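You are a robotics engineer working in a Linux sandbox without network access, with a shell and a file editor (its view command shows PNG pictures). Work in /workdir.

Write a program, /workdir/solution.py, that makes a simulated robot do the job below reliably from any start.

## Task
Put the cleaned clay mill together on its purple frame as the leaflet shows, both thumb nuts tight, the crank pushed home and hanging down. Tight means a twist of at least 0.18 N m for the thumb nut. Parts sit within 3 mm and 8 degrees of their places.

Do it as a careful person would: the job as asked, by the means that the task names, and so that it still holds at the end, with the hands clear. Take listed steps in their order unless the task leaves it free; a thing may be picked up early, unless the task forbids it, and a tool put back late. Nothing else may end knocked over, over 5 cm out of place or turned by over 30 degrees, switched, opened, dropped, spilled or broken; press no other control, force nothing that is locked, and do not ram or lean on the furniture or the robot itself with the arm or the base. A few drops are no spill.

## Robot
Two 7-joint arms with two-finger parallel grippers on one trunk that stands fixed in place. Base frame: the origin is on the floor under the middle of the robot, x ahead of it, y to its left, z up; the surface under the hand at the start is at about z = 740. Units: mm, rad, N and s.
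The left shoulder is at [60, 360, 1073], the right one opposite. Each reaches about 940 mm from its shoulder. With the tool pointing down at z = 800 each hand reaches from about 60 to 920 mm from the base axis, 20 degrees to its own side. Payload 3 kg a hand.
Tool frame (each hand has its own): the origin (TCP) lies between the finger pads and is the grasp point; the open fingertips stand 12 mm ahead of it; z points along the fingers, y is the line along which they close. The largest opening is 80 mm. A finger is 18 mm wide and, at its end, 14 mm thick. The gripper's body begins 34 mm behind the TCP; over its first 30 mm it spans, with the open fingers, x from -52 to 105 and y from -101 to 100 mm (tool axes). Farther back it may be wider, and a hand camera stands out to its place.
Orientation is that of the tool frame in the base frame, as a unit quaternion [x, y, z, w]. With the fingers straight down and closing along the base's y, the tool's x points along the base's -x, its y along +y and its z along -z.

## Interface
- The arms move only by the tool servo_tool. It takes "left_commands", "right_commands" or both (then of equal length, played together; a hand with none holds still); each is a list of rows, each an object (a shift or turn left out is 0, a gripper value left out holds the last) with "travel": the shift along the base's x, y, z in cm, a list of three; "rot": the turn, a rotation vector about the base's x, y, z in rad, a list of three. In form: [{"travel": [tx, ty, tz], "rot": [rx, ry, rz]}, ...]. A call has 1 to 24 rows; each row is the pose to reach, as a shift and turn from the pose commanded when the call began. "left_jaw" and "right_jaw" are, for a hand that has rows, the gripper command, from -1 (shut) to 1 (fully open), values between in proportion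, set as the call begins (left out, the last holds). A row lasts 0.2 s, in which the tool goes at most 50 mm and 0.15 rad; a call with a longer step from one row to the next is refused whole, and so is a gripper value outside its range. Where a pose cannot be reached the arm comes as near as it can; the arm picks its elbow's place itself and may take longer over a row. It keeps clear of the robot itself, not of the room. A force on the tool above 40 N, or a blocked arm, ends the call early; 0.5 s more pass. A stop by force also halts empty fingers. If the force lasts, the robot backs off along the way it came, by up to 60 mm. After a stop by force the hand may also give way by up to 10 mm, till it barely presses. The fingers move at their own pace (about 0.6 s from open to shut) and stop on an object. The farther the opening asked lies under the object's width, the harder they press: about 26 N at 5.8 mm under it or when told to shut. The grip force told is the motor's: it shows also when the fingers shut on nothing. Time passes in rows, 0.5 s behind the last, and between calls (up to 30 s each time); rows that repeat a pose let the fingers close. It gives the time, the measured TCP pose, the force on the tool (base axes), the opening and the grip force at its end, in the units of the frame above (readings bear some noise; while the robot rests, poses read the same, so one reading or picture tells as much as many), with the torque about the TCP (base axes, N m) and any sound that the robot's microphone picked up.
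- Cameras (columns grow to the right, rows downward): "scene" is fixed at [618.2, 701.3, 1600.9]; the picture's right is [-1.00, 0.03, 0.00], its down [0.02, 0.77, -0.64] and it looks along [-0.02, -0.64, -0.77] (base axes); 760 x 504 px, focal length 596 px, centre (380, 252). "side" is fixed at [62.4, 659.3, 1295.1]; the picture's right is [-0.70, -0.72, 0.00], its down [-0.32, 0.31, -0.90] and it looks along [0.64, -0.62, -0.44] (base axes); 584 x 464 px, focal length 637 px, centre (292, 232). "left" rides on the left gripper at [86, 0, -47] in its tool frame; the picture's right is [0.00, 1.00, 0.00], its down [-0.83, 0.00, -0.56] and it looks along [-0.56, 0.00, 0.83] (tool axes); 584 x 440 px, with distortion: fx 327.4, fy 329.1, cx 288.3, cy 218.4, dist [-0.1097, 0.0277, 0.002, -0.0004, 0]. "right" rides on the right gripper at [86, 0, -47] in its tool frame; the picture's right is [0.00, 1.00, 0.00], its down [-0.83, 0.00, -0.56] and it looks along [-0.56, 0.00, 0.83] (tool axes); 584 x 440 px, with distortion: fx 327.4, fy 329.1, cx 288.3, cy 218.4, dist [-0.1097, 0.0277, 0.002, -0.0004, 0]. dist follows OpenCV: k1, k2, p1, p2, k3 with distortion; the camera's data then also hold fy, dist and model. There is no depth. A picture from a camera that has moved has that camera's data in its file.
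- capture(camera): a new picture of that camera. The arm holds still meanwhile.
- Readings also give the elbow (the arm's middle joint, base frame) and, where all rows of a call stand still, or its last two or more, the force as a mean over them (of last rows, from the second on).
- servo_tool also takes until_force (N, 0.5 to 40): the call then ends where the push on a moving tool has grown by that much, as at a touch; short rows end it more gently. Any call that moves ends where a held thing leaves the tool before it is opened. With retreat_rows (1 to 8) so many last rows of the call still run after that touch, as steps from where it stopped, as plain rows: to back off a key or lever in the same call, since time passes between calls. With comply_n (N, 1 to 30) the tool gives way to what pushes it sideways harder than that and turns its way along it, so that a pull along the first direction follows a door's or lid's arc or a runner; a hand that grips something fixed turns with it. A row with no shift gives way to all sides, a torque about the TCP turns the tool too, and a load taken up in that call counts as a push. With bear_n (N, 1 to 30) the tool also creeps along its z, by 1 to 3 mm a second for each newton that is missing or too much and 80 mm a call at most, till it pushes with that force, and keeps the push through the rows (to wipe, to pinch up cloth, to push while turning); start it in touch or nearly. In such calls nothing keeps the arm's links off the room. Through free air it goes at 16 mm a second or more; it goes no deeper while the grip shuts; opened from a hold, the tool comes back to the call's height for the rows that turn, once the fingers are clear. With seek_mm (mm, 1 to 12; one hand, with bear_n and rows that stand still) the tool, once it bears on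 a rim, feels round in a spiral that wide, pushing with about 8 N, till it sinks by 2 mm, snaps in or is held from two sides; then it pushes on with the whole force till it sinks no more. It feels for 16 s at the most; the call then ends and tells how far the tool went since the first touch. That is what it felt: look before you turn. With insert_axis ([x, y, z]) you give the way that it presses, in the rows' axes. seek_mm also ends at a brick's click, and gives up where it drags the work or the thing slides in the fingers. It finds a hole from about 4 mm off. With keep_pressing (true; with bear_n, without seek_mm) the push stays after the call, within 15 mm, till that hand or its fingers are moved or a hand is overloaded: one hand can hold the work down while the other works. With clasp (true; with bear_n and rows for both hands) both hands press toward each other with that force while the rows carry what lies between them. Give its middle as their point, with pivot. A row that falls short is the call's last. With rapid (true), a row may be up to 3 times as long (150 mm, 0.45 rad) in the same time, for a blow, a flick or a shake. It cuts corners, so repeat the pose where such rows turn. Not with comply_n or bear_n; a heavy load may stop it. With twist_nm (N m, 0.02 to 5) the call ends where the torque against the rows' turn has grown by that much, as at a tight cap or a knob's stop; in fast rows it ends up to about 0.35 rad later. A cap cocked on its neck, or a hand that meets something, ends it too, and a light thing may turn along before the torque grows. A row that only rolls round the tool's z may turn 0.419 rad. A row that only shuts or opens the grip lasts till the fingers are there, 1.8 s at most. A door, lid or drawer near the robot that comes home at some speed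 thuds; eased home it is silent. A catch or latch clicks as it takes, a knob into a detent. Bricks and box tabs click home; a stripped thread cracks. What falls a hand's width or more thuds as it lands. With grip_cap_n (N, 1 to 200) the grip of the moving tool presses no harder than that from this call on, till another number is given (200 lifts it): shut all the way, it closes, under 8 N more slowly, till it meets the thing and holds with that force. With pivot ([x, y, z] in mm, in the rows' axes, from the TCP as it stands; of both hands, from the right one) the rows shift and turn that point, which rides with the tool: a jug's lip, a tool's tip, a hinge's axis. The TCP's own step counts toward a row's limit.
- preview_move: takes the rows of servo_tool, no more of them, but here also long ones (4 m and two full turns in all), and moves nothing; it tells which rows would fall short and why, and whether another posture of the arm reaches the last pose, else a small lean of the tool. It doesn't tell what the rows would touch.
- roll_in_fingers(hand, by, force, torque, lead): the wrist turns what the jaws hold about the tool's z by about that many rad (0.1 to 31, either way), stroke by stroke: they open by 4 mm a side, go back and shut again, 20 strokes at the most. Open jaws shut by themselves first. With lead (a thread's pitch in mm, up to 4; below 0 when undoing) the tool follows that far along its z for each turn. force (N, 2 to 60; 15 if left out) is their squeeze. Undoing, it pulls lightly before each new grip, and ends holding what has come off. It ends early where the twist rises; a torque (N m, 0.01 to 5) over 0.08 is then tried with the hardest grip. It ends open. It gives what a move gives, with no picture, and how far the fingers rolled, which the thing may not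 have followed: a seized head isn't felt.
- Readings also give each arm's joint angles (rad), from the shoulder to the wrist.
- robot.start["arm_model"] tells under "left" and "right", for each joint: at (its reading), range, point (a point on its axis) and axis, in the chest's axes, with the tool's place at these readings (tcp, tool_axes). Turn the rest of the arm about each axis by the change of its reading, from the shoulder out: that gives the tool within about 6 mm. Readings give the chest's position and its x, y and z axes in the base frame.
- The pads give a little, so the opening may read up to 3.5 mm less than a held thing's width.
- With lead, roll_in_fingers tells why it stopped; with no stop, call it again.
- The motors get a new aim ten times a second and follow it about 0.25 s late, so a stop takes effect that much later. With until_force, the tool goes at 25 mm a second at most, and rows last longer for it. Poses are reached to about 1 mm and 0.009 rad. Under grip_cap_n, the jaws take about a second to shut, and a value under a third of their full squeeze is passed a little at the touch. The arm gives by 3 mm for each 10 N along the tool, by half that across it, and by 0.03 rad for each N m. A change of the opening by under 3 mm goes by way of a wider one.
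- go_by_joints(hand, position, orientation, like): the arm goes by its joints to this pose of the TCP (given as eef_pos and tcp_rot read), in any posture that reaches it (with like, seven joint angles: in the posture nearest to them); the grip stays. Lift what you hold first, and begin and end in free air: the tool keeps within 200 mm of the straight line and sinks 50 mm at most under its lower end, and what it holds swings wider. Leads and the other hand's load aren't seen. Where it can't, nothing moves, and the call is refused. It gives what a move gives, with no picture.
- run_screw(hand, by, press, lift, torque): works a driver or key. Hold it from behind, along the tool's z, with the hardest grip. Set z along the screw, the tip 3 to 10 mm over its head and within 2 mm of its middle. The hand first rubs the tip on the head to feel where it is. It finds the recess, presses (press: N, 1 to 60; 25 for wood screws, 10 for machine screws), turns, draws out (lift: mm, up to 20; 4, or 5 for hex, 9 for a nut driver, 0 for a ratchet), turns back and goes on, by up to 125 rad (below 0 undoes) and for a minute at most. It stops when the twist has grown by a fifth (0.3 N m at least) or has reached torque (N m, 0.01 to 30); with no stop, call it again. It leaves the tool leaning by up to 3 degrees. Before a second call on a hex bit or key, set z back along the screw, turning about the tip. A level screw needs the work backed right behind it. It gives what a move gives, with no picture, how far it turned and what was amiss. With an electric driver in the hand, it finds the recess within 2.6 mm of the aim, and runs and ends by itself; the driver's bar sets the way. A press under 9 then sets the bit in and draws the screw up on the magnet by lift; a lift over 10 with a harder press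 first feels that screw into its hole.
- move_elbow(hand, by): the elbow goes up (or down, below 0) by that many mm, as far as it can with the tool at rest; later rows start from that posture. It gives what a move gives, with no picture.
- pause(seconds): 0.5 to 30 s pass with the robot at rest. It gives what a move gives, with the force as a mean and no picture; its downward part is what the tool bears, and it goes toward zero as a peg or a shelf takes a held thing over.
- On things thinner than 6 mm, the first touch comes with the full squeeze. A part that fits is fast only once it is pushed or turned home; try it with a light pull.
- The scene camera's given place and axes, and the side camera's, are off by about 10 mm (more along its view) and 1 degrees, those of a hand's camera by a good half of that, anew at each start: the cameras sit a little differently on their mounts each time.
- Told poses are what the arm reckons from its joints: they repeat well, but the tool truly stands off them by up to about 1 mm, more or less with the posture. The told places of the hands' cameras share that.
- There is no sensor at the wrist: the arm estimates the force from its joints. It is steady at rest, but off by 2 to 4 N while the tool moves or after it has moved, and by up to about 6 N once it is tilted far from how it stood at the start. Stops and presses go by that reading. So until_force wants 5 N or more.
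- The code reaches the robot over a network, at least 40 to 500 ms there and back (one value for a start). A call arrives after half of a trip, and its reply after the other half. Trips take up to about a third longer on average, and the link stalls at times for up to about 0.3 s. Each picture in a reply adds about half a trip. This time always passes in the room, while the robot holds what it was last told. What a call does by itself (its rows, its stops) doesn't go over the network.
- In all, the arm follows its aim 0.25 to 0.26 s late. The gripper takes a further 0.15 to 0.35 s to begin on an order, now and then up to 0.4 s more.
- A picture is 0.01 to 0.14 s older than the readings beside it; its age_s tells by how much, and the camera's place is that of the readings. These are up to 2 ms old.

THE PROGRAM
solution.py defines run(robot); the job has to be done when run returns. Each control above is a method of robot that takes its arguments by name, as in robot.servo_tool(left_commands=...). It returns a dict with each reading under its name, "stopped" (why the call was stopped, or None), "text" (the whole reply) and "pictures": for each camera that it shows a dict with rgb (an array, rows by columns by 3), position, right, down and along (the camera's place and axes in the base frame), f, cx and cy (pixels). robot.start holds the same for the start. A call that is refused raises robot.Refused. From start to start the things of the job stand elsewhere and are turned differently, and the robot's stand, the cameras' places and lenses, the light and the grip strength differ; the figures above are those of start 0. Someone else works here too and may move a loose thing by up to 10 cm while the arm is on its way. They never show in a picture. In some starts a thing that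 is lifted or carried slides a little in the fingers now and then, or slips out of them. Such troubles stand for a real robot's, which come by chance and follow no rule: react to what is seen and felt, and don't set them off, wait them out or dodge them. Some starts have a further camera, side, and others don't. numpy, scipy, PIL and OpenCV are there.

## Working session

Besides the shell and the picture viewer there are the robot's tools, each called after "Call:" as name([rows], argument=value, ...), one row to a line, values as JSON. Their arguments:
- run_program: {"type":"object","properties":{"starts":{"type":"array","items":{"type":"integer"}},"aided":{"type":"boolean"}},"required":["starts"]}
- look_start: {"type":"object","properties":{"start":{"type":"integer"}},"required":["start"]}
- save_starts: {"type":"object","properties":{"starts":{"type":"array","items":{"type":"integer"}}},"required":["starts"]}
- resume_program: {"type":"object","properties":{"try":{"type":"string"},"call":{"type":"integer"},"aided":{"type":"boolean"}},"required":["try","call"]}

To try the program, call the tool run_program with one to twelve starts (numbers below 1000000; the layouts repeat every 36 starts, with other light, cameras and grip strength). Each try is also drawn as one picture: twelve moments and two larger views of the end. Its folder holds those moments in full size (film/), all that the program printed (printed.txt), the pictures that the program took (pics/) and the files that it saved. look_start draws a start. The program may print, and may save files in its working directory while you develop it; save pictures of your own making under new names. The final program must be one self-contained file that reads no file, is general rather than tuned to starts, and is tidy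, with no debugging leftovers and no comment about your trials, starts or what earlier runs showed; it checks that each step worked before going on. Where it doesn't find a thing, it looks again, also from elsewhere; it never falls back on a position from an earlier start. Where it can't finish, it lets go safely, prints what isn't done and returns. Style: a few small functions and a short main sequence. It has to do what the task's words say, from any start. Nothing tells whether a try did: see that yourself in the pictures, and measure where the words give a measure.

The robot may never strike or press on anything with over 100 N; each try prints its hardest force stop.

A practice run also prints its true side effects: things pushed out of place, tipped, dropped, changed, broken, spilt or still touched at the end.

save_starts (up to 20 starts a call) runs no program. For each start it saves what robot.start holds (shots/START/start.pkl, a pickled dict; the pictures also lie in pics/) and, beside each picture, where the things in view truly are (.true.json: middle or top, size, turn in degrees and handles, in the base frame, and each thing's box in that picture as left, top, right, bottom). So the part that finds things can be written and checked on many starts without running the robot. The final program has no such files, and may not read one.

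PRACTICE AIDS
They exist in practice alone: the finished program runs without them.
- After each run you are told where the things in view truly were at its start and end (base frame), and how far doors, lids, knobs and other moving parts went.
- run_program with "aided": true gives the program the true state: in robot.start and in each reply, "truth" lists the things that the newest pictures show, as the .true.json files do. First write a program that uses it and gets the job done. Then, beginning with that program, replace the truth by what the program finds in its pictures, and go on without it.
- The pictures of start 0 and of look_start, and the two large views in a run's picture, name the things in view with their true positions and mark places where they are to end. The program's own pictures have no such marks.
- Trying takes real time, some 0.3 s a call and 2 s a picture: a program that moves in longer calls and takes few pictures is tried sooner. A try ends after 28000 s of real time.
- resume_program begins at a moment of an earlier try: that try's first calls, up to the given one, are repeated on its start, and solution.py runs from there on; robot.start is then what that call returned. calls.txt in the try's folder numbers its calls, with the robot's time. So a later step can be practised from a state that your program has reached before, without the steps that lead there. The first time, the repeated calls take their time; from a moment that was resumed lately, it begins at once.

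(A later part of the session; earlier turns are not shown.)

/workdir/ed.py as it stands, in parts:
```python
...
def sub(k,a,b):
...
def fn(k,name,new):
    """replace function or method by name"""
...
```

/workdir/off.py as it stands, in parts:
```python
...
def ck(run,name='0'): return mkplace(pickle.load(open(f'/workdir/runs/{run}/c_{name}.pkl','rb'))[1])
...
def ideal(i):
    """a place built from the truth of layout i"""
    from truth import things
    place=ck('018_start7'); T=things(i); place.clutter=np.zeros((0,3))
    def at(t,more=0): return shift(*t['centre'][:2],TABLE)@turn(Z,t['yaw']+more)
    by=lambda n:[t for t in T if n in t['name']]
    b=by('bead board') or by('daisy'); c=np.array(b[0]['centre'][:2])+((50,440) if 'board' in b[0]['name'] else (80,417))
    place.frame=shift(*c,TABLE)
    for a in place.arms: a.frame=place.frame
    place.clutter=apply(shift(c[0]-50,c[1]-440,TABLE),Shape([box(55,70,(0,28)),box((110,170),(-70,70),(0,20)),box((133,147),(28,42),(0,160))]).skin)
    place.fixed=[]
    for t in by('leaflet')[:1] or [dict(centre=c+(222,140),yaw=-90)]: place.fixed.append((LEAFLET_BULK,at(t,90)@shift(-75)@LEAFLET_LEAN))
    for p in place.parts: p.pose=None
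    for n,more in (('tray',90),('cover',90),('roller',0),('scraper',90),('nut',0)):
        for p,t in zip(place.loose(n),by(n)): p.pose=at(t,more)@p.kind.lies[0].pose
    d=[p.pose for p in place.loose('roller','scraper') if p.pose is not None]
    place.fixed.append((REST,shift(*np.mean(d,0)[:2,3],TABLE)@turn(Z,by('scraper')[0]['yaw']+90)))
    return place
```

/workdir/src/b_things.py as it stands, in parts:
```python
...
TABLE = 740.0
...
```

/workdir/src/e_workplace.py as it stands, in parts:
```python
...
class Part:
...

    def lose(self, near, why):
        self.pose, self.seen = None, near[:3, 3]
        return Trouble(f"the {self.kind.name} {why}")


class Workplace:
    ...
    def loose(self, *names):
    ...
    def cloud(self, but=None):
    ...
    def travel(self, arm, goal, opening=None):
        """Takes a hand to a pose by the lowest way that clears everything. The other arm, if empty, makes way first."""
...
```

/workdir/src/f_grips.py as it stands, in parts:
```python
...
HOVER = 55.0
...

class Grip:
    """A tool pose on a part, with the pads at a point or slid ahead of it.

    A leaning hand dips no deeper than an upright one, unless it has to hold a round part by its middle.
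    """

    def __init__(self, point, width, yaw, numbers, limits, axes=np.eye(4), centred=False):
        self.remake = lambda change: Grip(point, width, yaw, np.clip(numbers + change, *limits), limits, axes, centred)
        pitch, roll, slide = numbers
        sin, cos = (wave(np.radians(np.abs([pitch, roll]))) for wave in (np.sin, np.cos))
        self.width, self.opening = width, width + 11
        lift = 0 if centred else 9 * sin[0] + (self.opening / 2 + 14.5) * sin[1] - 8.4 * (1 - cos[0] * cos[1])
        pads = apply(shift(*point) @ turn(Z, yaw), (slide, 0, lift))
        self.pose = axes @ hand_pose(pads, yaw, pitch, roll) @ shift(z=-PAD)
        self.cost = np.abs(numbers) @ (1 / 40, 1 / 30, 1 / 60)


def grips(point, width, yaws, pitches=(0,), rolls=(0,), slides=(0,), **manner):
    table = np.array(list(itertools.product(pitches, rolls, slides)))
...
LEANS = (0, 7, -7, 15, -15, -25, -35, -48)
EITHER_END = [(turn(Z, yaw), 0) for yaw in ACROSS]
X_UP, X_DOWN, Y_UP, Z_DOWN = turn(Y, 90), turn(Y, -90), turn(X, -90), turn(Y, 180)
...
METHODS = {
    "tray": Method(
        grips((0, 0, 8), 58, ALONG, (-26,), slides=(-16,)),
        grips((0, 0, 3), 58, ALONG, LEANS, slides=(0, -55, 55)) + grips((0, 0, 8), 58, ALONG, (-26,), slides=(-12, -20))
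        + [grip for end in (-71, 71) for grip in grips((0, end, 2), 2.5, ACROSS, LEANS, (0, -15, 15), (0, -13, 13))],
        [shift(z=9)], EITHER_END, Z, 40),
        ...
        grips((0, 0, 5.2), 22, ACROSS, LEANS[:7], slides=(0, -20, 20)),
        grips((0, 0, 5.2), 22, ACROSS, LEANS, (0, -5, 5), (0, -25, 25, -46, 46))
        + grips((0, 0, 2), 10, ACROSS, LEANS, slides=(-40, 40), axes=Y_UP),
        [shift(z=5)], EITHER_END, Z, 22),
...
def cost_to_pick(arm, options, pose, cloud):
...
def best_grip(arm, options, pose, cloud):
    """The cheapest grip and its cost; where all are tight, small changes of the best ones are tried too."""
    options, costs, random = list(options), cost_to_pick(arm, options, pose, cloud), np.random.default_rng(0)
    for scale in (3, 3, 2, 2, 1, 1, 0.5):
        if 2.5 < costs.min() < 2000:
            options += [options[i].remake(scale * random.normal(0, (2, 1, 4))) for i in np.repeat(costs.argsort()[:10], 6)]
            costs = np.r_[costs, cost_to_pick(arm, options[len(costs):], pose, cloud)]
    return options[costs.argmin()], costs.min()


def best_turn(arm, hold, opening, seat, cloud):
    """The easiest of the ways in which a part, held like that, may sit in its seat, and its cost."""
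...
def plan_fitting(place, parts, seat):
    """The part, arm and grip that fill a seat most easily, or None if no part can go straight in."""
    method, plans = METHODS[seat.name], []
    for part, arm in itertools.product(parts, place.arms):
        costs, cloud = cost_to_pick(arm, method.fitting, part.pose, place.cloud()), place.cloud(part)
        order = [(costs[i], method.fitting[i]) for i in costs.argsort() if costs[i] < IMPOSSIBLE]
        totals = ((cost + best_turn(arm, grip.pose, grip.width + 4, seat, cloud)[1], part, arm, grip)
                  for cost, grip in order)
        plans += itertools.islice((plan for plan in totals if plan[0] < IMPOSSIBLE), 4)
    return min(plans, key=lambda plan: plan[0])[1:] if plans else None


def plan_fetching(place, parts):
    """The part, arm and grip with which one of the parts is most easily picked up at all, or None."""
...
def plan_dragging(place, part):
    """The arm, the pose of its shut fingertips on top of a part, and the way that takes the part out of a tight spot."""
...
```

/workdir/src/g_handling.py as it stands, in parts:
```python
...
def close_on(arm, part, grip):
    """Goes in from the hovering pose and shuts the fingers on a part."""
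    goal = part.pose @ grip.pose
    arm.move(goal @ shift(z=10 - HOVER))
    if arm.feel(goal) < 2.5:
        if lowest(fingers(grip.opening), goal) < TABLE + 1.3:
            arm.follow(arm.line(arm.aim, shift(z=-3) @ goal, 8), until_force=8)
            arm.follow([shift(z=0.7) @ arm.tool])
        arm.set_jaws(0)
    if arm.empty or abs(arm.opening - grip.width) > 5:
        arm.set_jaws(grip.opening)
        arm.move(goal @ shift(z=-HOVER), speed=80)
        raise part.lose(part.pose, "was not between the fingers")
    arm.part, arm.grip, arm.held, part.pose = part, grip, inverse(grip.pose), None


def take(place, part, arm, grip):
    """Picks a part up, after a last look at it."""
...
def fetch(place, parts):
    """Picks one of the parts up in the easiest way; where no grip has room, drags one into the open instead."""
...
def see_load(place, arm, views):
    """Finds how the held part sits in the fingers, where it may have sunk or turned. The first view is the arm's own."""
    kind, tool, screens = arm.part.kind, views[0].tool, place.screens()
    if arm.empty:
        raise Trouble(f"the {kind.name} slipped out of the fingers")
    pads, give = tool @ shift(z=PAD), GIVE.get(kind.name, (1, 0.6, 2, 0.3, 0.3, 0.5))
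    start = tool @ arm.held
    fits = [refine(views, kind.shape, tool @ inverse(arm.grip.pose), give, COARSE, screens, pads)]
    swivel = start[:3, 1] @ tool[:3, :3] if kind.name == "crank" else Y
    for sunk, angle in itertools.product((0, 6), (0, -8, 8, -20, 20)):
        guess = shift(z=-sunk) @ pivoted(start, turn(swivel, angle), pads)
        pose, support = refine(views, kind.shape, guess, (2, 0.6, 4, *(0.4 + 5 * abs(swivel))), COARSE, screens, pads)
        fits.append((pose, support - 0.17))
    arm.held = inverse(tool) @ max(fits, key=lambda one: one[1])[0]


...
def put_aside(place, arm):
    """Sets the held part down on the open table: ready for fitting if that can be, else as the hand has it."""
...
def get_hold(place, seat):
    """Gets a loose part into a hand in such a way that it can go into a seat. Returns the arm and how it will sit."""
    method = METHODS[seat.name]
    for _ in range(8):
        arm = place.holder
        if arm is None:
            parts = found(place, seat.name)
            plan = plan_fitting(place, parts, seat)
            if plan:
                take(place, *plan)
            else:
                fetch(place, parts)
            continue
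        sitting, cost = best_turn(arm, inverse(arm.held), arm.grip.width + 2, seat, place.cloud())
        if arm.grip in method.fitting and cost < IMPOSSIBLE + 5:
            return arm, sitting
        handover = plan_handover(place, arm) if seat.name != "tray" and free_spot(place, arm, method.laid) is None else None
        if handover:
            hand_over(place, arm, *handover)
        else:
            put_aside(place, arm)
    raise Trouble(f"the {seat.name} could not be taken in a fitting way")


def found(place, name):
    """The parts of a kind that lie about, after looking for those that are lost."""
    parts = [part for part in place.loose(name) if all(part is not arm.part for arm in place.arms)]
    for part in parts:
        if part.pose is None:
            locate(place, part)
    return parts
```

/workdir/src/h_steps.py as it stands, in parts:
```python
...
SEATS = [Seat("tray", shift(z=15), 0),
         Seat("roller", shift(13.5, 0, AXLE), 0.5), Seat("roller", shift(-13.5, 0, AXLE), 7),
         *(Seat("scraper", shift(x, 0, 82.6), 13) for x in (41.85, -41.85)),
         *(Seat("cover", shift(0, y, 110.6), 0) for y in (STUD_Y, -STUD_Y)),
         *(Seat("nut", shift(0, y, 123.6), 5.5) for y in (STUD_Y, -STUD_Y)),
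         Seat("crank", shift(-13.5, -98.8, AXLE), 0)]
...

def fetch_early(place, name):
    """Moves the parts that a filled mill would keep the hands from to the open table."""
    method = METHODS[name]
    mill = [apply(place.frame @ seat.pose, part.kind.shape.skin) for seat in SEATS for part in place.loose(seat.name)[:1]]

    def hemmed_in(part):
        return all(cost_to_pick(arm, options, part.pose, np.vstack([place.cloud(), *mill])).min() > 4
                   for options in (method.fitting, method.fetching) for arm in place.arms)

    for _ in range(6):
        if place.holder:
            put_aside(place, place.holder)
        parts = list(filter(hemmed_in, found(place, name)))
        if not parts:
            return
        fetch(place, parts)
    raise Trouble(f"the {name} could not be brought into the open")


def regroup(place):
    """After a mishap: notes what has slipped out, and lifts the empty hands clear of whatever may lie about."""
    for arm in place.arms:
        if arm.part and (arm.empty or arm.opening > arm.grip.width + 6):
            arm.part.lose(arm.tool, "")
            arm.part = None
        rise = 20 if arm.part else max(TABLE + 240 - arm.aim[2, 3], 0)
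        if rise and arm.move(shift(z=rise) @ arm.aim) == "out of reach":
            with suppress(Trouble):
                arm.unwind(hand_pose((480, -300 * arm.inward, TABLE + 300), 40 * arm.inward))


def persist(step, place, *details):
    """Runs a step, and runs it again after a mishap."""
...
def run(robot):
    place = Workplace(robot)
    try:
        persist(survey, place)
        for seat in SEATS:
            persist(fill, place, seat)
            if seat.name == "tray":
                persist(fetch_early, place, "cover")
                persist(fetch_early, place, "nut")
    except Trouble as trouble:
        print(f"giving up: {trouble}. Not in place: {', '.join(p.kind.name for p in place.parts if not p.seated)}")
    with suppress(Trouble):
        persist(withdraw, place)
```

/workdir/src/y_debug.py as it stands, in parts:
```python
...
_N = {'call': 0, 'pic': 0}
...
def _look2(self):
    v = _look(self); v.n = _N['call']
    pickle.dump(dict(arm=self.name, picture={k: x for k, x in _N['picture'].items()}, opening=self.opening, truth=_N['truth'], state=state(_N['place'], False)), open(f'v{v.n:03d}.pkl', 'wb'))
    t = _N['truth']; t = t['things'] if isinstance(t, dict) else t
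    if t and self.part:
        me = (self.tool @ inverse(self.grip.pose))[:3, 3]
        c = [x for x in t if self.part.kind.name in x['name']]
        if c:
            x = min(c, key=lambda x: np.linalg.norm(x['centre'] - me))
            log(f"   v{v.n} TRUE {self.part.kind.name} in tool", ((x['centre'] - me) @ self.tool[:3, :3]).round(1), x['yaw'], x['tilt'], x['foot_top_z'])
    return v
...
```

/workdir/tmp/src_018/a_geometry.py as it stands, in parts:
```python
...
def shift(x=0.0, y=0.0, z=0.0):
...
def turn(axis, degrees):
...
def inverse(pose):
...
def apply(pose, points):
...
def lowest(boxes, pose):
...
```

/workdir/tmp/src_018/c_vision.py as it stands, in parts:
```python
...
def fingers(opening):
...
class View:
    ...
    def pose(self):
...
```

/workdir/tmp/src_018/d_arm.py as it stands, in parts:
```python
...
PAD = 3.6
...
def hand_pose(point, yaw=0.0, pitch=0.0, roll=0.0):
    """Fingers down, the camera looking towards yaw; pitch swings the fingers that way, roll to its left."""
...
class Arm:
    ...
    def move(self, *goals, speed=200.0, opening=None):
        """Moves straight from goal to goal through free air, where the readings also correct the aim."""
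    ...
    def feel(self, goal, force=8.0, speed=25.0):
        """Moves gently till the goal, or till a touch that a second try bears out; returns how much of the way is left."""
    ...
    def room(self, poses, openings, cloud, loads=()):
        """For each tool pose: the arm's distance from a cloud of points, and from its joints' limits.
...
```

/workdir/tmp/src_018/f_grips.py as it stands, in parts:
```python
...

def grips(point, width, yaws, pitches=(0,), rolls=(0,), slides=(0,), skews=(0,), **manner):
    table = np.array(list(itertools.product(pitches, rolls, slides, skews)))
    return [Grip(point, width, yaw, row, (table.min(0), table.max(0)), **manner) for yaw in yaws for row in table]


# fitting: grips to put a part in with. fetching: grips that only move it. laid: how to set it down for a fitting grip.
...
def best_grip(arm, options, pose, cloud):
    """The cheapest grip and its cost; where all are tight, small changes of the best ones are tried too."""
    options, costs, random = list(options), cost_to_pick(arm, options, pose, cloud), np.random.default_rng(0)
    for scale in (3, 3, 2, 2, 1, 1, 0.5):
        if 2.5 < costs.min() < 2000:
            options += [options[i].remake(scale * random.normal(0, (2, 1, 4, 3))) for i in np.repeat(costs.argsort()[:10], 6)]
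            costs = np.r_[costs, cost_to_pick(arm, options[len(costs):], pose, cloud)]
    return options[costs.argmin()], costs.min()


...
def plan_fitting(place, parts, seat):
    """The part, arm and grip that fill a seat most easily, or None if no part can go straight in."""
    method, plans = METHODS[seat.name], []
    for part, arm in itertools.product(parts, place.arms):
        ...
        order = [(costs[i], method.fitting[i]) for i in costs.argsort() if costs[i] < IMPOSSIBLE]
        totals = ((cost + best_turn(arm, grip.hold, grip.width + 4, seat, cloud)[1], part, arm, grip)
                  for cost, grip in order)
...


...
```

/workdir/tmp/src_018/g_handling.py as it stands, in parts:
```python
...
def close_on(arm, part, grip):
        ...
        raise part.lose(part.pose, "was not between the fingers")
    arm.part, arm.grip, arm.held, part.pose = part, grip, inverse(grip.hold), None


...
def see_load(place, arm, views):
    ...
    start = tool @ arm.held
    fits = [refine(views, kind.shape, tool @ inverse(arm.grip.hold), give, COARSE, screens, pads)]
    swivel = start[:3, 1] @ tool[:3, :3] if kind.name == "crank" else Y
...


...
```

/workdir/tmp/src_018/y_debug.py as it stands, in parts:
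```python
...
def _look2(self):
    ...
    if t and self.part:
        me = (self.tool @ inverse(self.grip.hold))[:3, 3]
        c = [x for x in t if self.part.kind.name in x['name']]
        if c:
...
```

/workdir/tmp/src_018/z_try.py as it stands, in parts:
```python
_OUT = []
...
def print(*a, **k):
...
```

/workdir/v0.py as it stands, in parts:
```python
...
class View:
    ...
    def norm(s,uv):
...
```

```bash
cd /workdir && cat > tmp/x.py <<'E'
from off import *
rng=np.random.default_rng(0)
def tool_of(part,p):
    yaw,pitch,roll,slide,skew,off,op=p
    t=part.pose@hand_pose(apply(turn(Z,yaw),(slide,0,0)),yaw+skew,pitch,roll)@shift(0,off,-PAD)
    return shift(z=TABLE+.7-lowest(fingers(op),t))@t
for run,name in (('018_start7','0'),('018_start7','1'),('017_start6','0'),('017_start6','1')):
    place=ck(run,name); part=min(place.loose('cover'),key=lambda p:np.linalg.norm((p.pose-place.frame)[:2,3]-(100,0))); cloud=place.cloud()
    print(run,name,(part.pose-place.frame)[:2,3],part.pose[:2,0],'plain',[round(best_grip(a,METHODS['cover'].fetching,part.pose,cloud)[1],1) for a in place.arms])
    for arm in place.arms:
      for maxp in (15,20,25):
        lo=np.array([0,-maxp,-1,-48,-50,-15,36]); hi=np.array([180,maxp,1,48,50,15,70])
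        P=rng.uniform(lo,hi,(1200,7)); P[:,0]=180*(P[:,0]>90)
        def ev(P):
            r,s=arm.room([tool_of(part,p) for p in P],P[:,6],cloud); return np.minimum(r,s*100)
        sc=ev(P)
        if sc.max()<-50: continue
        for k in range(10):
            i=np.argsort(-sc)[:12]; Q=np.clip(np.repeat(P[i],10,0)+rng.normal(0,(0,2,.5,6,5,3,4),(120,7))*(1-k/11),lo,hi); P=np.vstack([P[i],Q]); sc=np.r_[sc[i],ev(Q)]
        print('  ',arm.name,maxp,sc.max().round(1),P[sc.argmax()],tool_of(part,P[sc.argmax()])[:3,3])
E
python - < tmp/x.py | sed 's/np.float64//g'
```

```text
018_start7 0 [100.7 -37.8] [-0.2  1. ] plain [(298.7), (5477.5)]
   left 25 2.2 [  0.  -21.9  -0.8  48.   36.8   8.4  43. ] [838.9   3.9 755.7]
018_start7 1 [100.7 -37.8] [-0.2  1. ] plain [(298.7), (5477.5)]
017_start6 0 [ 98.8 -85.8] [ 0.1 -1. ] plain [(64.7), (62.3)]
   left 20 -1.2 [  0.   17.5   1.  -43.2  13.7  -9.9  43.2] [791.5 -44.9 755.5]
   left 25 -1.2 [  0.   18.8   0.7 -48.   15.6  -9.8  40.6] [791.3 -40.4 755.4]
   right 15 4.4 [180.   -2.1  -1.  -48.   50.    0.7  70. ] [ 805.8 -134.7  753.9]
   right 20 4.5 [180.   -1.7  -0.9 -47.7  46.4   3.9  70. ] [ 803.7 -136.9  753.7]
   right 25 4.2 [180.   -0.9  -1.  -48.   46.9   4.   70. ] [ 803.7 -137.3  753.7]
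017_start6 1 [ 98.8 -85.8] [ 0.1 -1. ] plain [(64.7), (62.3)]
   left 20 -1.4 [  0.   19.7  -1.  -48.   14.6 -12.3  67.9] [789.  -40.9 755.9]
   left 25 -1.2 [  0.   18.    1.  -47.   15.7  -9.5  41. ] [791.7 -41.3 755.5]
   right 15 4.1 [ 0.  -2.3  0.7  4.9 50.  -0.6 66.3] [803.7 -91.7 753.7]
   right 20 4.4 [180.   -2.1  -1.  -48.   50.    0.7  70. ] [ 805.8 -134.7  753.9]
   right 25 4.3 [ 0.  -2.   0.9  5.1 50.  -0.5 70. ] [803.7 -91.9 753.8]
```

```bash
cd /workdir && python - <<'E'
from ed import *
import re,glob
fn('f','Grip','''
class Grip:
    """A tool pose on a part, with the pads at a point or slid ahead of it.

    Fingers that come down askew turn the part as they shut: pose is the grip before that, hold after.
    A leaning hand dips no deeper than an upright one, unless it has to hold a round part by its middle.
    """

    def __init__(self, point, width, yaw, numbers, limits, axes=np.eye(4), centred=False):
        self.remake = lambda change: Grip(point, width, yaw, np.clip(numbers + change, *limits), limits, axes, centred)
        pitch, roll, slide, skew = numbers
        sin, cos = (wave(np.radians(np.abs([pitch, roll, skew]))) for wave in (np.sin, np.cos))
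        self.width, self.opening = width, (width + 11 + 3 * sin[2]) / cos[2]
        lift = 0 if centred else 9 * sin[0] + (self.opening / 2 + 14.5) * sin[1] - 8.4 * (1 - cos[0] * cos[1])
        hand = hand_pose((slide, 0, lift), 0, pitch, roll) @ shift(z=-PAD)
        self.pose, self.hold = (axes @ shift(*point) @ turn(Z, yaw + more) @ hand for more in (skew, 0))
        self.cost = np.abs(numbers) @ (1 / 40, 1 / 30, 1 / 60, 1 / 20)
''')
fn('f','grips','''
def grips(point, width, yaws, pitches=(0,), rolls=(0,), slides=(0,), skews=(0,), **manner):
    table = np.array(list(itertools.product(pitches, rolls, slides, skews)))
    return [Grip(point, width, yaw, row, (table.min(0), table.max(0)), **manner) for yaw in yaws for row in table]
''')
sub('f','''(0, -5, 5), (0, -25, 25, -46, 46))
''','''(0, -4, 4), (0, -25, 25, -46, 46))
        + [grip for axes, _ in EITHER_END for yaw, slide in ((0, 11), (180, -11))
           for grip in grips((34, 0, 5.2), 22, (yaw,), (0, -12, 12, -22, 22), (0,), (slide,), SKEWS, axes=axes)]
''')
sub('f','''EITHER_END = ''','''SKEWS = (-50, -36, -20, 20, 36, 50)
EITHER_END = ''')
sub('f','random.normal(0, (2, 1, 4))','random.normal(0, (2, 1, 4, 3))')
sub('f','best_turn(arm, grip.pose, grip.width + 4','best_turn(arm, grip.hold, grip.width + 4')
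sub('g','part, grip, inverse(grip.pose), None','part, grip, inverse(grip.hold), None')
sub('g','tool @ inverse(arm.grip.pose), give','tool @ inverse(arm.grip.hold), give')
sub('y','inverse(self.grip.pose)','inverse(self.grip.hold)')
fn('g','fetch','''
def drag(place, part):
    """Slides a part into the open, under the shut fingertips."""
    arm, touch, way = plan_dragging(place, part)
    place.travel(arm, touch @ shift(z=-HOVER), 0)
    arm.feel(shift(z=-2) @ touch, speed=15)
    pressing = shift(z=-2) @ arm.tool
    arm.move(pressing, shift(*way) @ pressing, shift(*way) @ touch @ shift(z=-HOVER), speed=40)
    part.lose(arm.tool)
''')
sub('e','def lose(self, near, why):','def lose(self, near, why="is lost"):')
sub('h','arm.part.lose(arm.tool, "")','arm.part.lose(arm.tool)')
sub('g','''            plan = plan_fitting(place, parts, seat)
            if plan:
                take(place, *plan)
            else:
                fetch(place, parts)
''','''            plan = plan_fitting(place, parts, seat) or plan_fetching(place, parts)
            if plan:
                take(place, *plan)
            else:
                drag(place, parts[0])
''')
fn('h','fetch_early','''
def fetch_early(place):
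    """Moves the parts that a filled mill would keep the hands from to the open table."""
    mill = [apply(place.frame @ seat.pose, part.kind.shape.skin) for seat in SEATS for part in place.loose(seat.name)[:1]]
    if place.holder:
        put_aside(place, place.holder)
    for part in found(place, "cover", "nut"):
        method, cloud = METHODS[part.kind.name], np.vstack([place.cloud(), *mill])
        hemmed_in = all(cost_to_pick(arm, options, part.pose, cloud).min() > 4
                        for options in (method.fitting, method.fetching) for arm in place.arms)
        plan = hemmed_in and plan_fetching(place, [part])
        if plan:
            take(place, *plan)
            put_aside(place, place.holder)
''')
sub('g','def found(place, name):','def found(place, *names):')
sub('g','"""The parts of a kind that lie about','"""The parts of some kinds that lie about')
sub('g','for part in place.loose(name) if all','for part in place.loose(*names) if all')
sub('h','''        for seat in SEATS:
            persist(fill, place, seat)
            if seat.name == "tray":
                persist(fetch_early, place, "cover")
                persist(fetch_early, place, "nut")
''','''        for index, seat in enumerate(SEATS):
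            if index < 2:
                persist(fetch_early, place)
            persist(fill, place, seat)
''')
E
./build.sh; cat > tmp/x.py <<'E'
from off import *
import time
for run in ('018_start7','017_start6','018_start31','016_start0','018_start23'):
    place=ck(run,'0')
    for p in place.loose('cover'):
        t=time.time(); pl=plan_fetching(place,[p]); print(run,p.pose[:3,3],pl and (pl[1].name,pl[2].remake.__closure__ and [c.cell_contents for c in pl[2].remake.__closure__ if np.shape(c.cell_contents)==(4,)],cost_to_pick(pl[1],[pl[2]],p.pose,place.cloud())),round(time.time()-t,1))
E
python - < tmp/x.py; echo '_DROPS=dict(tray=0,roller=1,scraper=0,cover=1,nut=1,crank=1); _SEED=0; _SKIP=0' > tmp/cfg.py; ./build.sh src/y_debug.py src/z_try.py src/z_drop.py tmp/cfg.py
```

```text
018_start7 [ 831.1 -275.   744.9] ('right', [array([7, 0, 0, 0])], array([1.])) 1.8
018_start7 [855.5 -37.6 744.9] ('left', [array([-22. ,   0. ,  11. ,  38.5])], array([6.7])) 4.0
017_start6 [ 717.5 -209.8  744.8] ('right', [array([0, 0, 0, 0])], array([0.8])) 6.4
017_start6 [803.7 -86.2 745. ] ('right', [array([ -4.5,   0. , -11. ,  49.7])], array([5.2])) 7.7
018_start31 [800.  -25.8 745. ] ('left', [array([-10.5,   0. ,  11. ,  50. ])], array([6.])) 8.4
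018_start31 [ 540.9 -137.6  744.9] ('left', [array([0, 0, 0, 0])], array([0.8])) 7.0
016_start0 [508.7  56.3 744.9] ('right', [array([0, 0, 0, 0])], array([0.8])) 7.6
016_start0 [ 929.4 -206.2  744.7] ('right', [array([ 22. ,   0. , -11. ,  49.7])], array([4.6])) 4.5
018_start23 [ 757.6 -241.6  744.8] ('right', [array([0, 0, 0, 0])], array([0.8])) 2.9
018_start23 [791.9 -93.3 744.9] ('right', [array([ 22. ,   0. , -11. ,  -6.9])], array([2.4])) 7.9
```

```bash
cd /workdir && python - <<'E'
from ed import *
sub('f','(1 / 40, 1 / 30, 1 / 60, 1 / 20)','(1 / 40, 1 / 30, 1 / 60, 1 / 9)')
E
cat >> src/z_drop.py <<'E'
def persist(step, place, *details):
    for _ in range(5):
        try: return step(place, *details)
        except Trouble as trouble:
            print(f"{trouble}".replace('arm was stopped on its way', 'stop')); regroup(place)
    _OUT.append('GAVEUP')
    if place.holder: put_aside(place, place.holder)
    for part in place.parts:
        if part.pose is None and not part.seated: part.seated = True
_drag = drag
def drag(place, part):
    _OUT.append(f'drag{_N["call"]}'); _drag(place, part)
_hand_over = hand_over
def hand_over(*a):
    _OUT.append(f'pass{_N["call"]}'); _hand_over(*a)
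E
./build.sh src/y_debug.py src/z_try.py src/z_drop.py tmp/cfg.py
```

```text
(no output)
```

Call:
run_program(starts=[43,42,67,2,5,8], aided=true)

```text
start 43: the program ran to its end; ended at 1323 s after 434 calls; force stops 1, the hardest at 40 N; side effects: none; picture: runs/019_start43/film.png
truly, at the start (base frame, mm): steel roller middle [755.0, 225.0, 763.0], turned 165.0 degrees; scraper plate middle [656.0, 253.0, 771.0], turned -105.0 degrees; bearing cover middle [856.0, -37.0, 745.0], turned -168.0 degrees; steel roller middle [810.0, 210.0, 763.0], turned -15.0 degrees; scraper plate middle [699.0, 241.0, 771.0], turned -105.0 degrees; bearing cover middle [831.0, -274.0, 745.0], turned -58.0 degrees; catch tray middle [818.0, -184.0, 749.0], turned 2.0 degrees; crank handle middle [597.0, -118.0, 749.0], turned -68.0 degrees; thumb nut middle [545.0, 238.0, 748.0], turned -32.0 degrees; thumb nut middle [444.0, -139.0, 748.0], turned -158.0 degrees; black daisy bead middle [675.0, -417.0, 759.0], turned 127.0 degrees; pink round bead middle [735.0, -394.0, 756.0], turned -159.0 degrees; drying rest middle [734.0, 231.0, 750.0], turned -105.0 degrees; silver end cap middle [675.0, -463.0, 756.0], turned 90.0 degrees; bead board middle [705.0, -440.0, 748.0], turned -90.0 degrees; yellow drum bead middle [735.0, -440.0, 757.0], turned 164.0 degrees
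truly, at the end (base frame, mm): steel roller middle [768.0, 0.0, 831.0], turned 0.0 degrees; scraper plate middle [797.0, 0.0, 823.0], turned 90.0 degrees; bearing cover middle [756.0, 88.0, 851.0], turned 90.0 degrees; steel roller middle [742.0, 0.0, 831.0], turned 180.0 degrees; scraper plate middle [713.0, -1.0, 823.0], turned -90.0 degrees; bearing cover middle [755.0, -87.0, 851.0], turned -90.0 degrees; catch tray middle [755.0, 1.0, 755.0], turned -90.0 degrees; crank handle middle [740.0, -112.0, 800.0], turned -91.0 degrees; thumb nut middle [755.0, -88.0, 864.0], turned -136.0 degrees; thumb nut middle [755.0, 88.0, 864.0], turned -7.0 degrees; silver end cap middle [675.0, -463.0, 756.0], turned 90.0 degrees; black daisy bead middle [675.0, -417.0, 759.0], turned 127.0 degrees; bead board middle [705.0, -440.0, 748.0], turned -90.0 degrees; purple round bead middle [735.0, -486.0, 757.0], turned 90.0 degrees; yellow drum bead middle [735.0, -440.0, 757.0], turned 164.0 degrees
[34 left stop: stopped in row 5 (left hand): force on tool passed its limit at 40 N (readings are from after stop)] DROP[-180, 53, 101] [45 left stop: x] tra DROP[1, 217, 157] [99 left stop: x] rol rol scr scr cov cov DROP[-190, -51, 124] [253 left stop: x] nut nut DROP[-136, -93, 102] [395 right stop: x] cra cpu 100 rss 279

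start 42: the program ran to its end; ended at 2031 s after 646 calls; force stops 0; side effects: none; picture: runs/019_start42/film.png
truly, at the start (base frame, mm): steel roller middle [611.0, 258.0, 763.0], turned -158.0 degrees; scraper plate middle [515.0, 220.0, 771.0], turned -68.0 degrees; bearing cover middle [805.0, -86.0, 745.0], turned -177.0 degrees; steel roller middle [664.0, 279.0, 763.0], turned 22.0 degrees; scraper plate middle [557.0, 237.0, 771.0], turned -68.0 degrees; bearing cover middle [718.0, -210.0, 745.0], turned 58.0 degrees; catch tray middle [831.0, -301.0, 749.0], turned -1.0 degrees; crank handle middle [532.0, -242.0, 749.0], turned -111.0 degrees; thumb nut middle [617.0, -167.0, 748.0], turned -130.0 degrees; thumb nut middle [478.0, -28.0, 748.0], turned 140.0 degrees; drying rest middle [590.0, 250.0, 750.0], turned -68.0 degrees; black daisy bead middle [625.0, -417.0, 759.0], turned 127.0 degrees; pink round bead middle [685.0, -394.0, 756.0], turned -159.0 degrees; silver end cap middle [625.0, -463.0, 756.0], turned 90.0 degrees; yellow drum bead middle [685.0, -440.0, 757.0], turned 164.0 degrees; bead board middle [655.0, -440.0, 748.0], turned -90.0 degrees
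truly, at the end (base frame, mm): steel roller middle [621.0, -14.0, 766.0], turned 100.0 degrees; scraper plate middle [747.0, 0.0, 823.0], turned -90.0 degrees; bearing cover middle [705.0, -88.0, 851.0], turned -90.0 degrees; steel roller middle [719.0, -1.0, 831.0], turned -180.0 degrees; scraper plate middle [663.0, 0.0, 823.0], turned -90.0 degrees; bearing cover middle [706.0, 88.0, 851.0], turned 90.0 degrees; catch tray middle [706.0, -1.0, 755.0], turned -90.0 degrees; crank handle middle [691.0, -113.0, 798.0], turned -90.0 degrees; thumb nut middle [705.0, -88.0, 864.0], turned 177.0 degrees; thumb nut middle [705.0, 88.0, 864.0], turned 8.0 degrees; silver end cap middle [625.0, -463.0, 756.0], turned 90.0 degrees; black daisy bead middle [625.0, -417.0, 759.0], turned 127.0 degrees; bead board middle [655.0, -440.0, 748.0], turned -90.0 degrees; purple round bead middle [685.0, -486.0, 757.0], turned 90.0 degrees; yellow drum bead middle [685.0, -440.0, 757.0], turned 164.0 degrees; pink round bead middle [685.0, -394.0, 756.0], turned -159.0 degrees
[40 cover was not between fingers] tra DROP[-16, 71, 157] [91 left stop: x] rol drag123 [146 roller is nowhere to be seen] drag154 [178 roller is nowhere to be seen] drag188 [213 roller is nowhere to be seen] drag221 [245 roller is nowhere to be seen] drag254 [277 roller is nowhere to be seen] GAVEUP scr scr DROP[0, 88, 146] [341 right stop: x] drag351 [394 cover did not go in] [407 cover did not go in] [417 cover did not go in] [430 cover did not go in] GAVEUP cov DROP[-207, -16, 111] [469 left stop: x] nut nut DROP[-64, -176, 38] [611 right stop: x] cra cpu 263 rss 281

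start 67: the program ran to its end; ended at 1928 s after 697 calls; force stops 0; side effects: none; picture: runs/019_start67/film.png
truly, at the start (base frame, mm): steel roller middle [717.0, 247.0, 763.0], turned -173.0 degrees; scraper plate middle [614.0, 234.0, 771.0], turned -83.0 degrees; bearing cover middle [800.0, -26.0, 745.0], turned 179.0 degrees; steel roller middle [773.0, 254.0, 763.0], turned 7.0 degrees; scraper plate middle [659.0, 239.0, 771.0], turned -83.0 degrees; bearing cover middle [540.0, -137.0, 745.0], turned -101.0 degrees; catch tray middle [892.0, -186.0, 749.0], turned -160.0 degrees; crank handle middle [579.0, -259.0, 749.0], turned -106.0 degrees; thumb nut middle [457.0, 110.0, 748.0], turned -58.0 degrees; thumb nut middle [725.0, -325.0, 748.0], turned 21.0 degrees; drying rest middle [694.0, 244.0, 750.0], turned -83.0 degrees; black daisy bead middle [625.0, -417.0, 759.0], turned 127.0 degrees; pink round bead middle [685.0, -394.0, 756.0], turned -159.0 degrees; pen blank middle [795.0, -405.0, 822.0], turned -90.0 degrees; yellow drum bead middle [685.0, -440.0, 757.0], turned 164.0 degrees; bead board middle [655.0, -440.0, 748.0], turned -90.0 degrees
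truly, at the end (base frame, mm): steel roller middle [719.0, 0.0, 831.0], turned -180.0 degrees; scraper plate middle [663.0, 0.0, 823.0], turned 90.0 degrees; bearing cover middle [705.0, -88.0, 851.0], turned 90.0 degrees; steel roller middle [692.0, 0.0, 831.0], turned 0.0 degrees; scraper plate middle [747.0, 0.0, 823.0], turned -90.0 degrees; bearing cover middle [705.0, 88.0, 851.0], turned -90.0 degrees; catch tray middle [705.0, 0.0, 755.0], turned 90.0 degrees; crank handle middle [690.0, -112.0, 800.0], turned -90.0 degrees; thumb nut middle [511.0, 60.0, 748.0], turned -31.0 degrees; thumb nut middle [705.0, 88.0, 864.0], turned -14.0 degrees; silver end cap middle [625.0, -463.0, 756.0], turned 90.0 degrees; black daisy bead middle [625.0, -417.0, 759.0], turned 127.0 degrees; bead board middle [655.0, -440.0, 748.0], turned -90.0 degrees; purple round bead middle [685.0, -486.0, 757.0], turned 90.0 degrees; yellow drum bead middle [685.0, -440.0, 757.0], turned 164.0 degrees; pink round bead middle [685.0, -394.0, 756.0], turned -159.0 degrees
[35 cover is no longer where it was] tra DROP[52, 177, 158] [92 left stop: x] rol drag124 rol scr [214 scraper slipped out of fingers] pass233 [249 left stop: stopped in row 16 (left hand): held thing left tool] pass268 scr DROP[-149, -117, 140] [315 left stop: x] cov cov DROP[-103, 96, 147] [375 left stop: x] nut [434 right stop: stopped in row 8 (right hand): held thing left tool] [496 nut could not be taken in a fitting way] [547 nut could not be taken in a fitting way] [599 nut could not be taken in a fitting way] [651 nut could not be taken in a fitting way] GAVEUP DROP[-67, -170, 38] [664 right stop: x] cra cpu 231 rss 281

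start 2: the program ran to its end; ended at 1209 s after 461 calls; force stops 0; side effects: none; picture: runs/019_start2/film.png
truly, at the start (base frame, mm): steel roller middle [726.0, 230.0, 763.0], turned 170.0 degrees; scraper plate middle [624.0, 248.0, 771.0], turned -100.0 degrees; bearing cover middle [614.0, -130.0, 745.0], turned 34.0 degrees; steel roller middle [782.0, 220.0, 763.0], turned -10.0 degrees; scraper plate middle [669.0, 240.0, 771.0], turned -100.0 degrees; bearing cover middle [766.0, -346.0, 745.0], turned -104.0 degrees; catch tray middle [935.0, -334.0, 749.0], turned 24.0 degrees; crank handle middle [575.0, -257.0, 749.0], turned -55.0 degrees; thumb nut middle [820.0, -210.0, 748.0], turned 149.0 degrees; thumb nut middle [504.0, 8.0, 748.0], turned -167.0 degrees; drying rest middle [704.0, 234.0, 750.0], turned -100.0 degrees; black daisy bead middle [675.0, -467.0, 759.0], turned 127.0 degrees; pink round bead middle [735.0, -444.0, 756.0], turned -159.0 degrees; bead board middle [705.0, -490.0, 748.0], turned -90.0 degrees; yellow drum bead middle [735.0, -490.0, 757.0], turned 164.0 degrees; silver end cap middle [675.0, -513.0, 756.0], turned 90.0 degrees
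truly, at the end (base frame, mm): steel roller middle [769.0, -50.0, 831.0], turned 0.0 degrees; scraper plate middle [713.0, -50.0, 823.0], turned -90.0 degrees; bearing cover middle [754.0, 38.0, 851.0], turned 90.0 degrees; steel roller middle [742.0, -50.0, 831.0], turned 180.0 degrees; scraper plate middle [797.0, -49.0, 823.0], turned -90.0 degrees; bearing cover middle [755.0, -138.0, 851.0], turned 90.0 degrees; catch tray middle [756.0, -50.0, 755.0], turned -90.0 degrees; crank handle middle [740.0, -162.0, 800.0], turned -90.0 degrees; thumb nut middle [755.0, -138.0, 864.0], turned 41.0 degrees; thumb nut middle [755.0, 38.0, 864.0], turned -42.0 degrees; black daisy bead middle [675.0, -467.0, 759.0], turned 127.0 degrees; silver end cap middle [675.0, -513.0, 756.0], turned 90.0 degrees; bead board middle [705.0, -490.0, 748.0], turned -90.0 degrees; yellow drum bead middle [735.0, -490.0, 757.0], turned 164.0 degrees; pink round bead middle [735.0, -444.0, 756.0], turned -159.0 degrees
[53 right stop: stopped in row 10 (right hand): held thing left tool] [82 tray did not go in] tra DROP[23, 114, 158] [106 left stop: x] rol rol scr scr DROP[-62, 13, 127] [224 left stop: x] cov cov DROP[-251, 58, 142] [287 left stop: x] nut nut DROP[-164, -178, 37] [408 right stop: x] [427 right stop: stopped in row 9 (right hand): held thing left tool] cra cpu 108 rss 280

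start 5: the program ran to its end; ended at 1596 s after 525 calls; force stops 0; side effects: none; picture: runs/019_start5/film.png
truly, at the start (base frame, mm): steel roller middle [681.0, 288.0, 763.0], turned -162.0 degrees; scraper plate middle [584.0, 256.0, 771.0], turned -72.0 degrees; bearing cover middle [874.0, -195.0, 745.0], turned -91.0 degrees; steel roller middle [736.0, 306.0, 763.0], turned 18.0 degrees; scraper plate middle [626.0, 270.0, 771.0], turned -72.0 degrees; bearing cover middle [572.0, -67.0, 745.0], turned -75.0 degrees; catch tray middle [807.0, -300.0, 749.0], turned 156.0 degrees; crank handle middle [531.0, -231.0, 749.0], turned -90.0 degrees; thumb nut middle [771.0, -143.0, 748.0], turned 62.0 degrees; thumb nut middle [558.0, 130.0, 748.0], turned -178.0 degrees; drying rest middle [660.0, 281.0, 750.0], turned -72.0 degrees; black daisy bead middle [625.0, -417.0, 759.0], turned 127.0 degrees; pink round bead middle [685.0, -394.0, 756.0], turned -159.0 degrees
truly, at the end (base frame, mm): steel roller middle [691.0, 0.0, 831.0], turned -180.0 degrees; scraper plate middle [663.0, 0.0, 823.0], turned -90.0 degrees; bearing cover middle [705.0, -88.0, 851.0], turned -90.0 degrees; steel roller middle [718.0, -1.0, 831.0], turned 180.0 degrees; scraper plate middle [747.0, 0.0, 823.0], turned -90.0 degrees; bearing cover middle [704.0, 88.0, 851.0], turned 91.0 degrees; catch tray middle [705.0, 1.0, 755.0], turned 90.0 degrees; crank handle middle [690.0, -112.0, 800.0], turned -90.0 degrees; thumb nut middle [705.0, -88.0, 864.0], turned -47.0 degrees; thumb nut middle [705.0, 88.0, 864.0], turned 177.0 degrees; silver end cap middle [625.0, -463.0, 756.0], turned 90.0 degrees; black daisy bead middle [625.0, -417.0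, 759.0], turned 127.0 degrees; bead board middle [655.0, -440.0, 748.0], turned -90.0 degrees; purple round bead middle [685.0, -486.0, 757.0], turned 90.0 degrees; yellow drum bead middle [685.0, -440.0, 757.0], turned 164.0 degrees; pink round bead middle [685.0, -394.0, 756.0], turned -159.0 degrees
[40 right stop: stopped in row 12 (right hand): held thing left tool] [58 right stop: stopped in row 10 (right hand): held thing left tool] [76 tray slipped out of fingers] [97 right stop: stopped in row 11 (right hand): held thing left tool] tra DROP[-24, 286, 93] [141 left stop: x] rol rol scr scr DROP[0, 86, 146] [254 left stop: x] [276 cover is nowhere to be seen] [297 cover is nowhere to be seen] [318 cover is nowhere to be seen] [339 cover is nowhere to be seen] GAVEUP cov DROP[-148, 129, 79] [384 left stop: x] nut nut DROP[-93, -166, 38] [492 right stop: x] cra cpu 161 rss 281

start 8: the program ran to its end; ended at 1921 s after 737 calls; force stops 1, the hardest at 40 N; side effects: none; picture: runs/019_start8/film.png
truly, at the start (base frame, mm): steel roller middle [578.0, 210.0, 763.0], turned -159.0 degrees; scraper plate middle [482.0, 173.0, 771.0], turned -69.0 degrees; bearing cover middle [485.0, -272.0, 745.0], turned 68.0 degrees; steel roller middle [632.0, 230.0, 763.0], turned 21.0 degrees; scraper plate middle [524.0, 189.0, 771.0], turned -69.0 degrees; bearing cover middle [472.0, -169.0, 745.0], turned -45.0 degrees; catch tray middle [895.0, -268.0, 749.0], turned 5.0 degrees; crank handle middle [630.0, -220.0, 749.0], turned -86.0 degrees; thumb nut middle [870.0, -177.0, 748.0], turned -174.0 degrees; thumb nut middle [632.0, -371.0, 748.0], turned -88.0 degrees; black daisy bead middle [625.0, -467.0, 759.0], turned 127.0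 degrees; pink round bead middle [685.0, -444.0, 756.0], turned -159.0 degrees; silver end cap middle [625.0, -513.0, 756.0], turned 90.0 degrees; drying rest middle [557.0, 202.0, 750.0], turned -69.0 degrees; yellow drum bead middle [685.0, -490.0, 757.0], turned 164.0 degrees; bead board middle [655.0, -490.0, 748.0], turned -90.0 degrees
truly, at the end (base frame, mm): steel roller middle [718.0, -49.0, 831.0], turned 0.0 degrees; scraper plate middle [747.0, -50.0, 823.0], turned -90.0 degrees; bearing cover middle [706.0, -138.0, 851.0], turned -90.0 degrees; steel roller middle [633.0, -83.0, 767.0], turned 93.0 degrees; scraper plate middle [663.0, -49.0, 823.0], turned -90.0 degrees; bearing cover middle [705.0, 38.0, 851.0], turned 90.0 degrees; catch tray middle [706.0, -53.0, 755.0], turned -90.0 degrees; crank handle middle [691.0, -163.0, 798.0], turned -90.0 degrees; thumb nut middle [510.0, 20.0, 748.0], turned 11.0 degrees; thumb nut middle [705.0, 38.0, 864.0], turned 109.0 degrees; black daisy bead middle [625.0, -467.0, 759.0], turned 127.0 degrees; silver end cap middle [625.0, -513.0, 756.0], turned 90.0 degrees; bead board middle [655.0, -490.0, 748.0], turned -90.0 degrees; yellow drum bead middle [685.0, -490.0, 757.0], turned 164.0 degrees; pink round bead middle [685.0, -444.0, 756.0], turned -159.0 degrees; purple round bead middle [685.0, -536.0, 757.0], turned 90.0 degrees
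DROP[116, -137, 37] [43 right stop: x] tra DROP[-9, 70, 156] [82 left stop: x] rol drag115 drag124 [147 roller is nowhere to be seen] drag155 [180 roller is nowhere to be seen] drag189 [213 roller is nowhere to be seen] drag222 drag236 [236 roller lies where no hand can get at it] [248 roller is no longer where it was] GAVEUP scr scr DROP[-1, 88, 146] [314 left stop: x] [340 cover is nowhere to be seen] cov cov nut [487 nut could not be taken in a fitting way] [537 nut could not be taken in a fitting way] [588 nut could not be taken in a fitting way] [637 nut could not be taken in a fitting way] [687 nut could not be taken in a fitting way] GAVEUP DROP[-15, -139, 90] [699 right stop: x] cra cpu 273 rss 279
```

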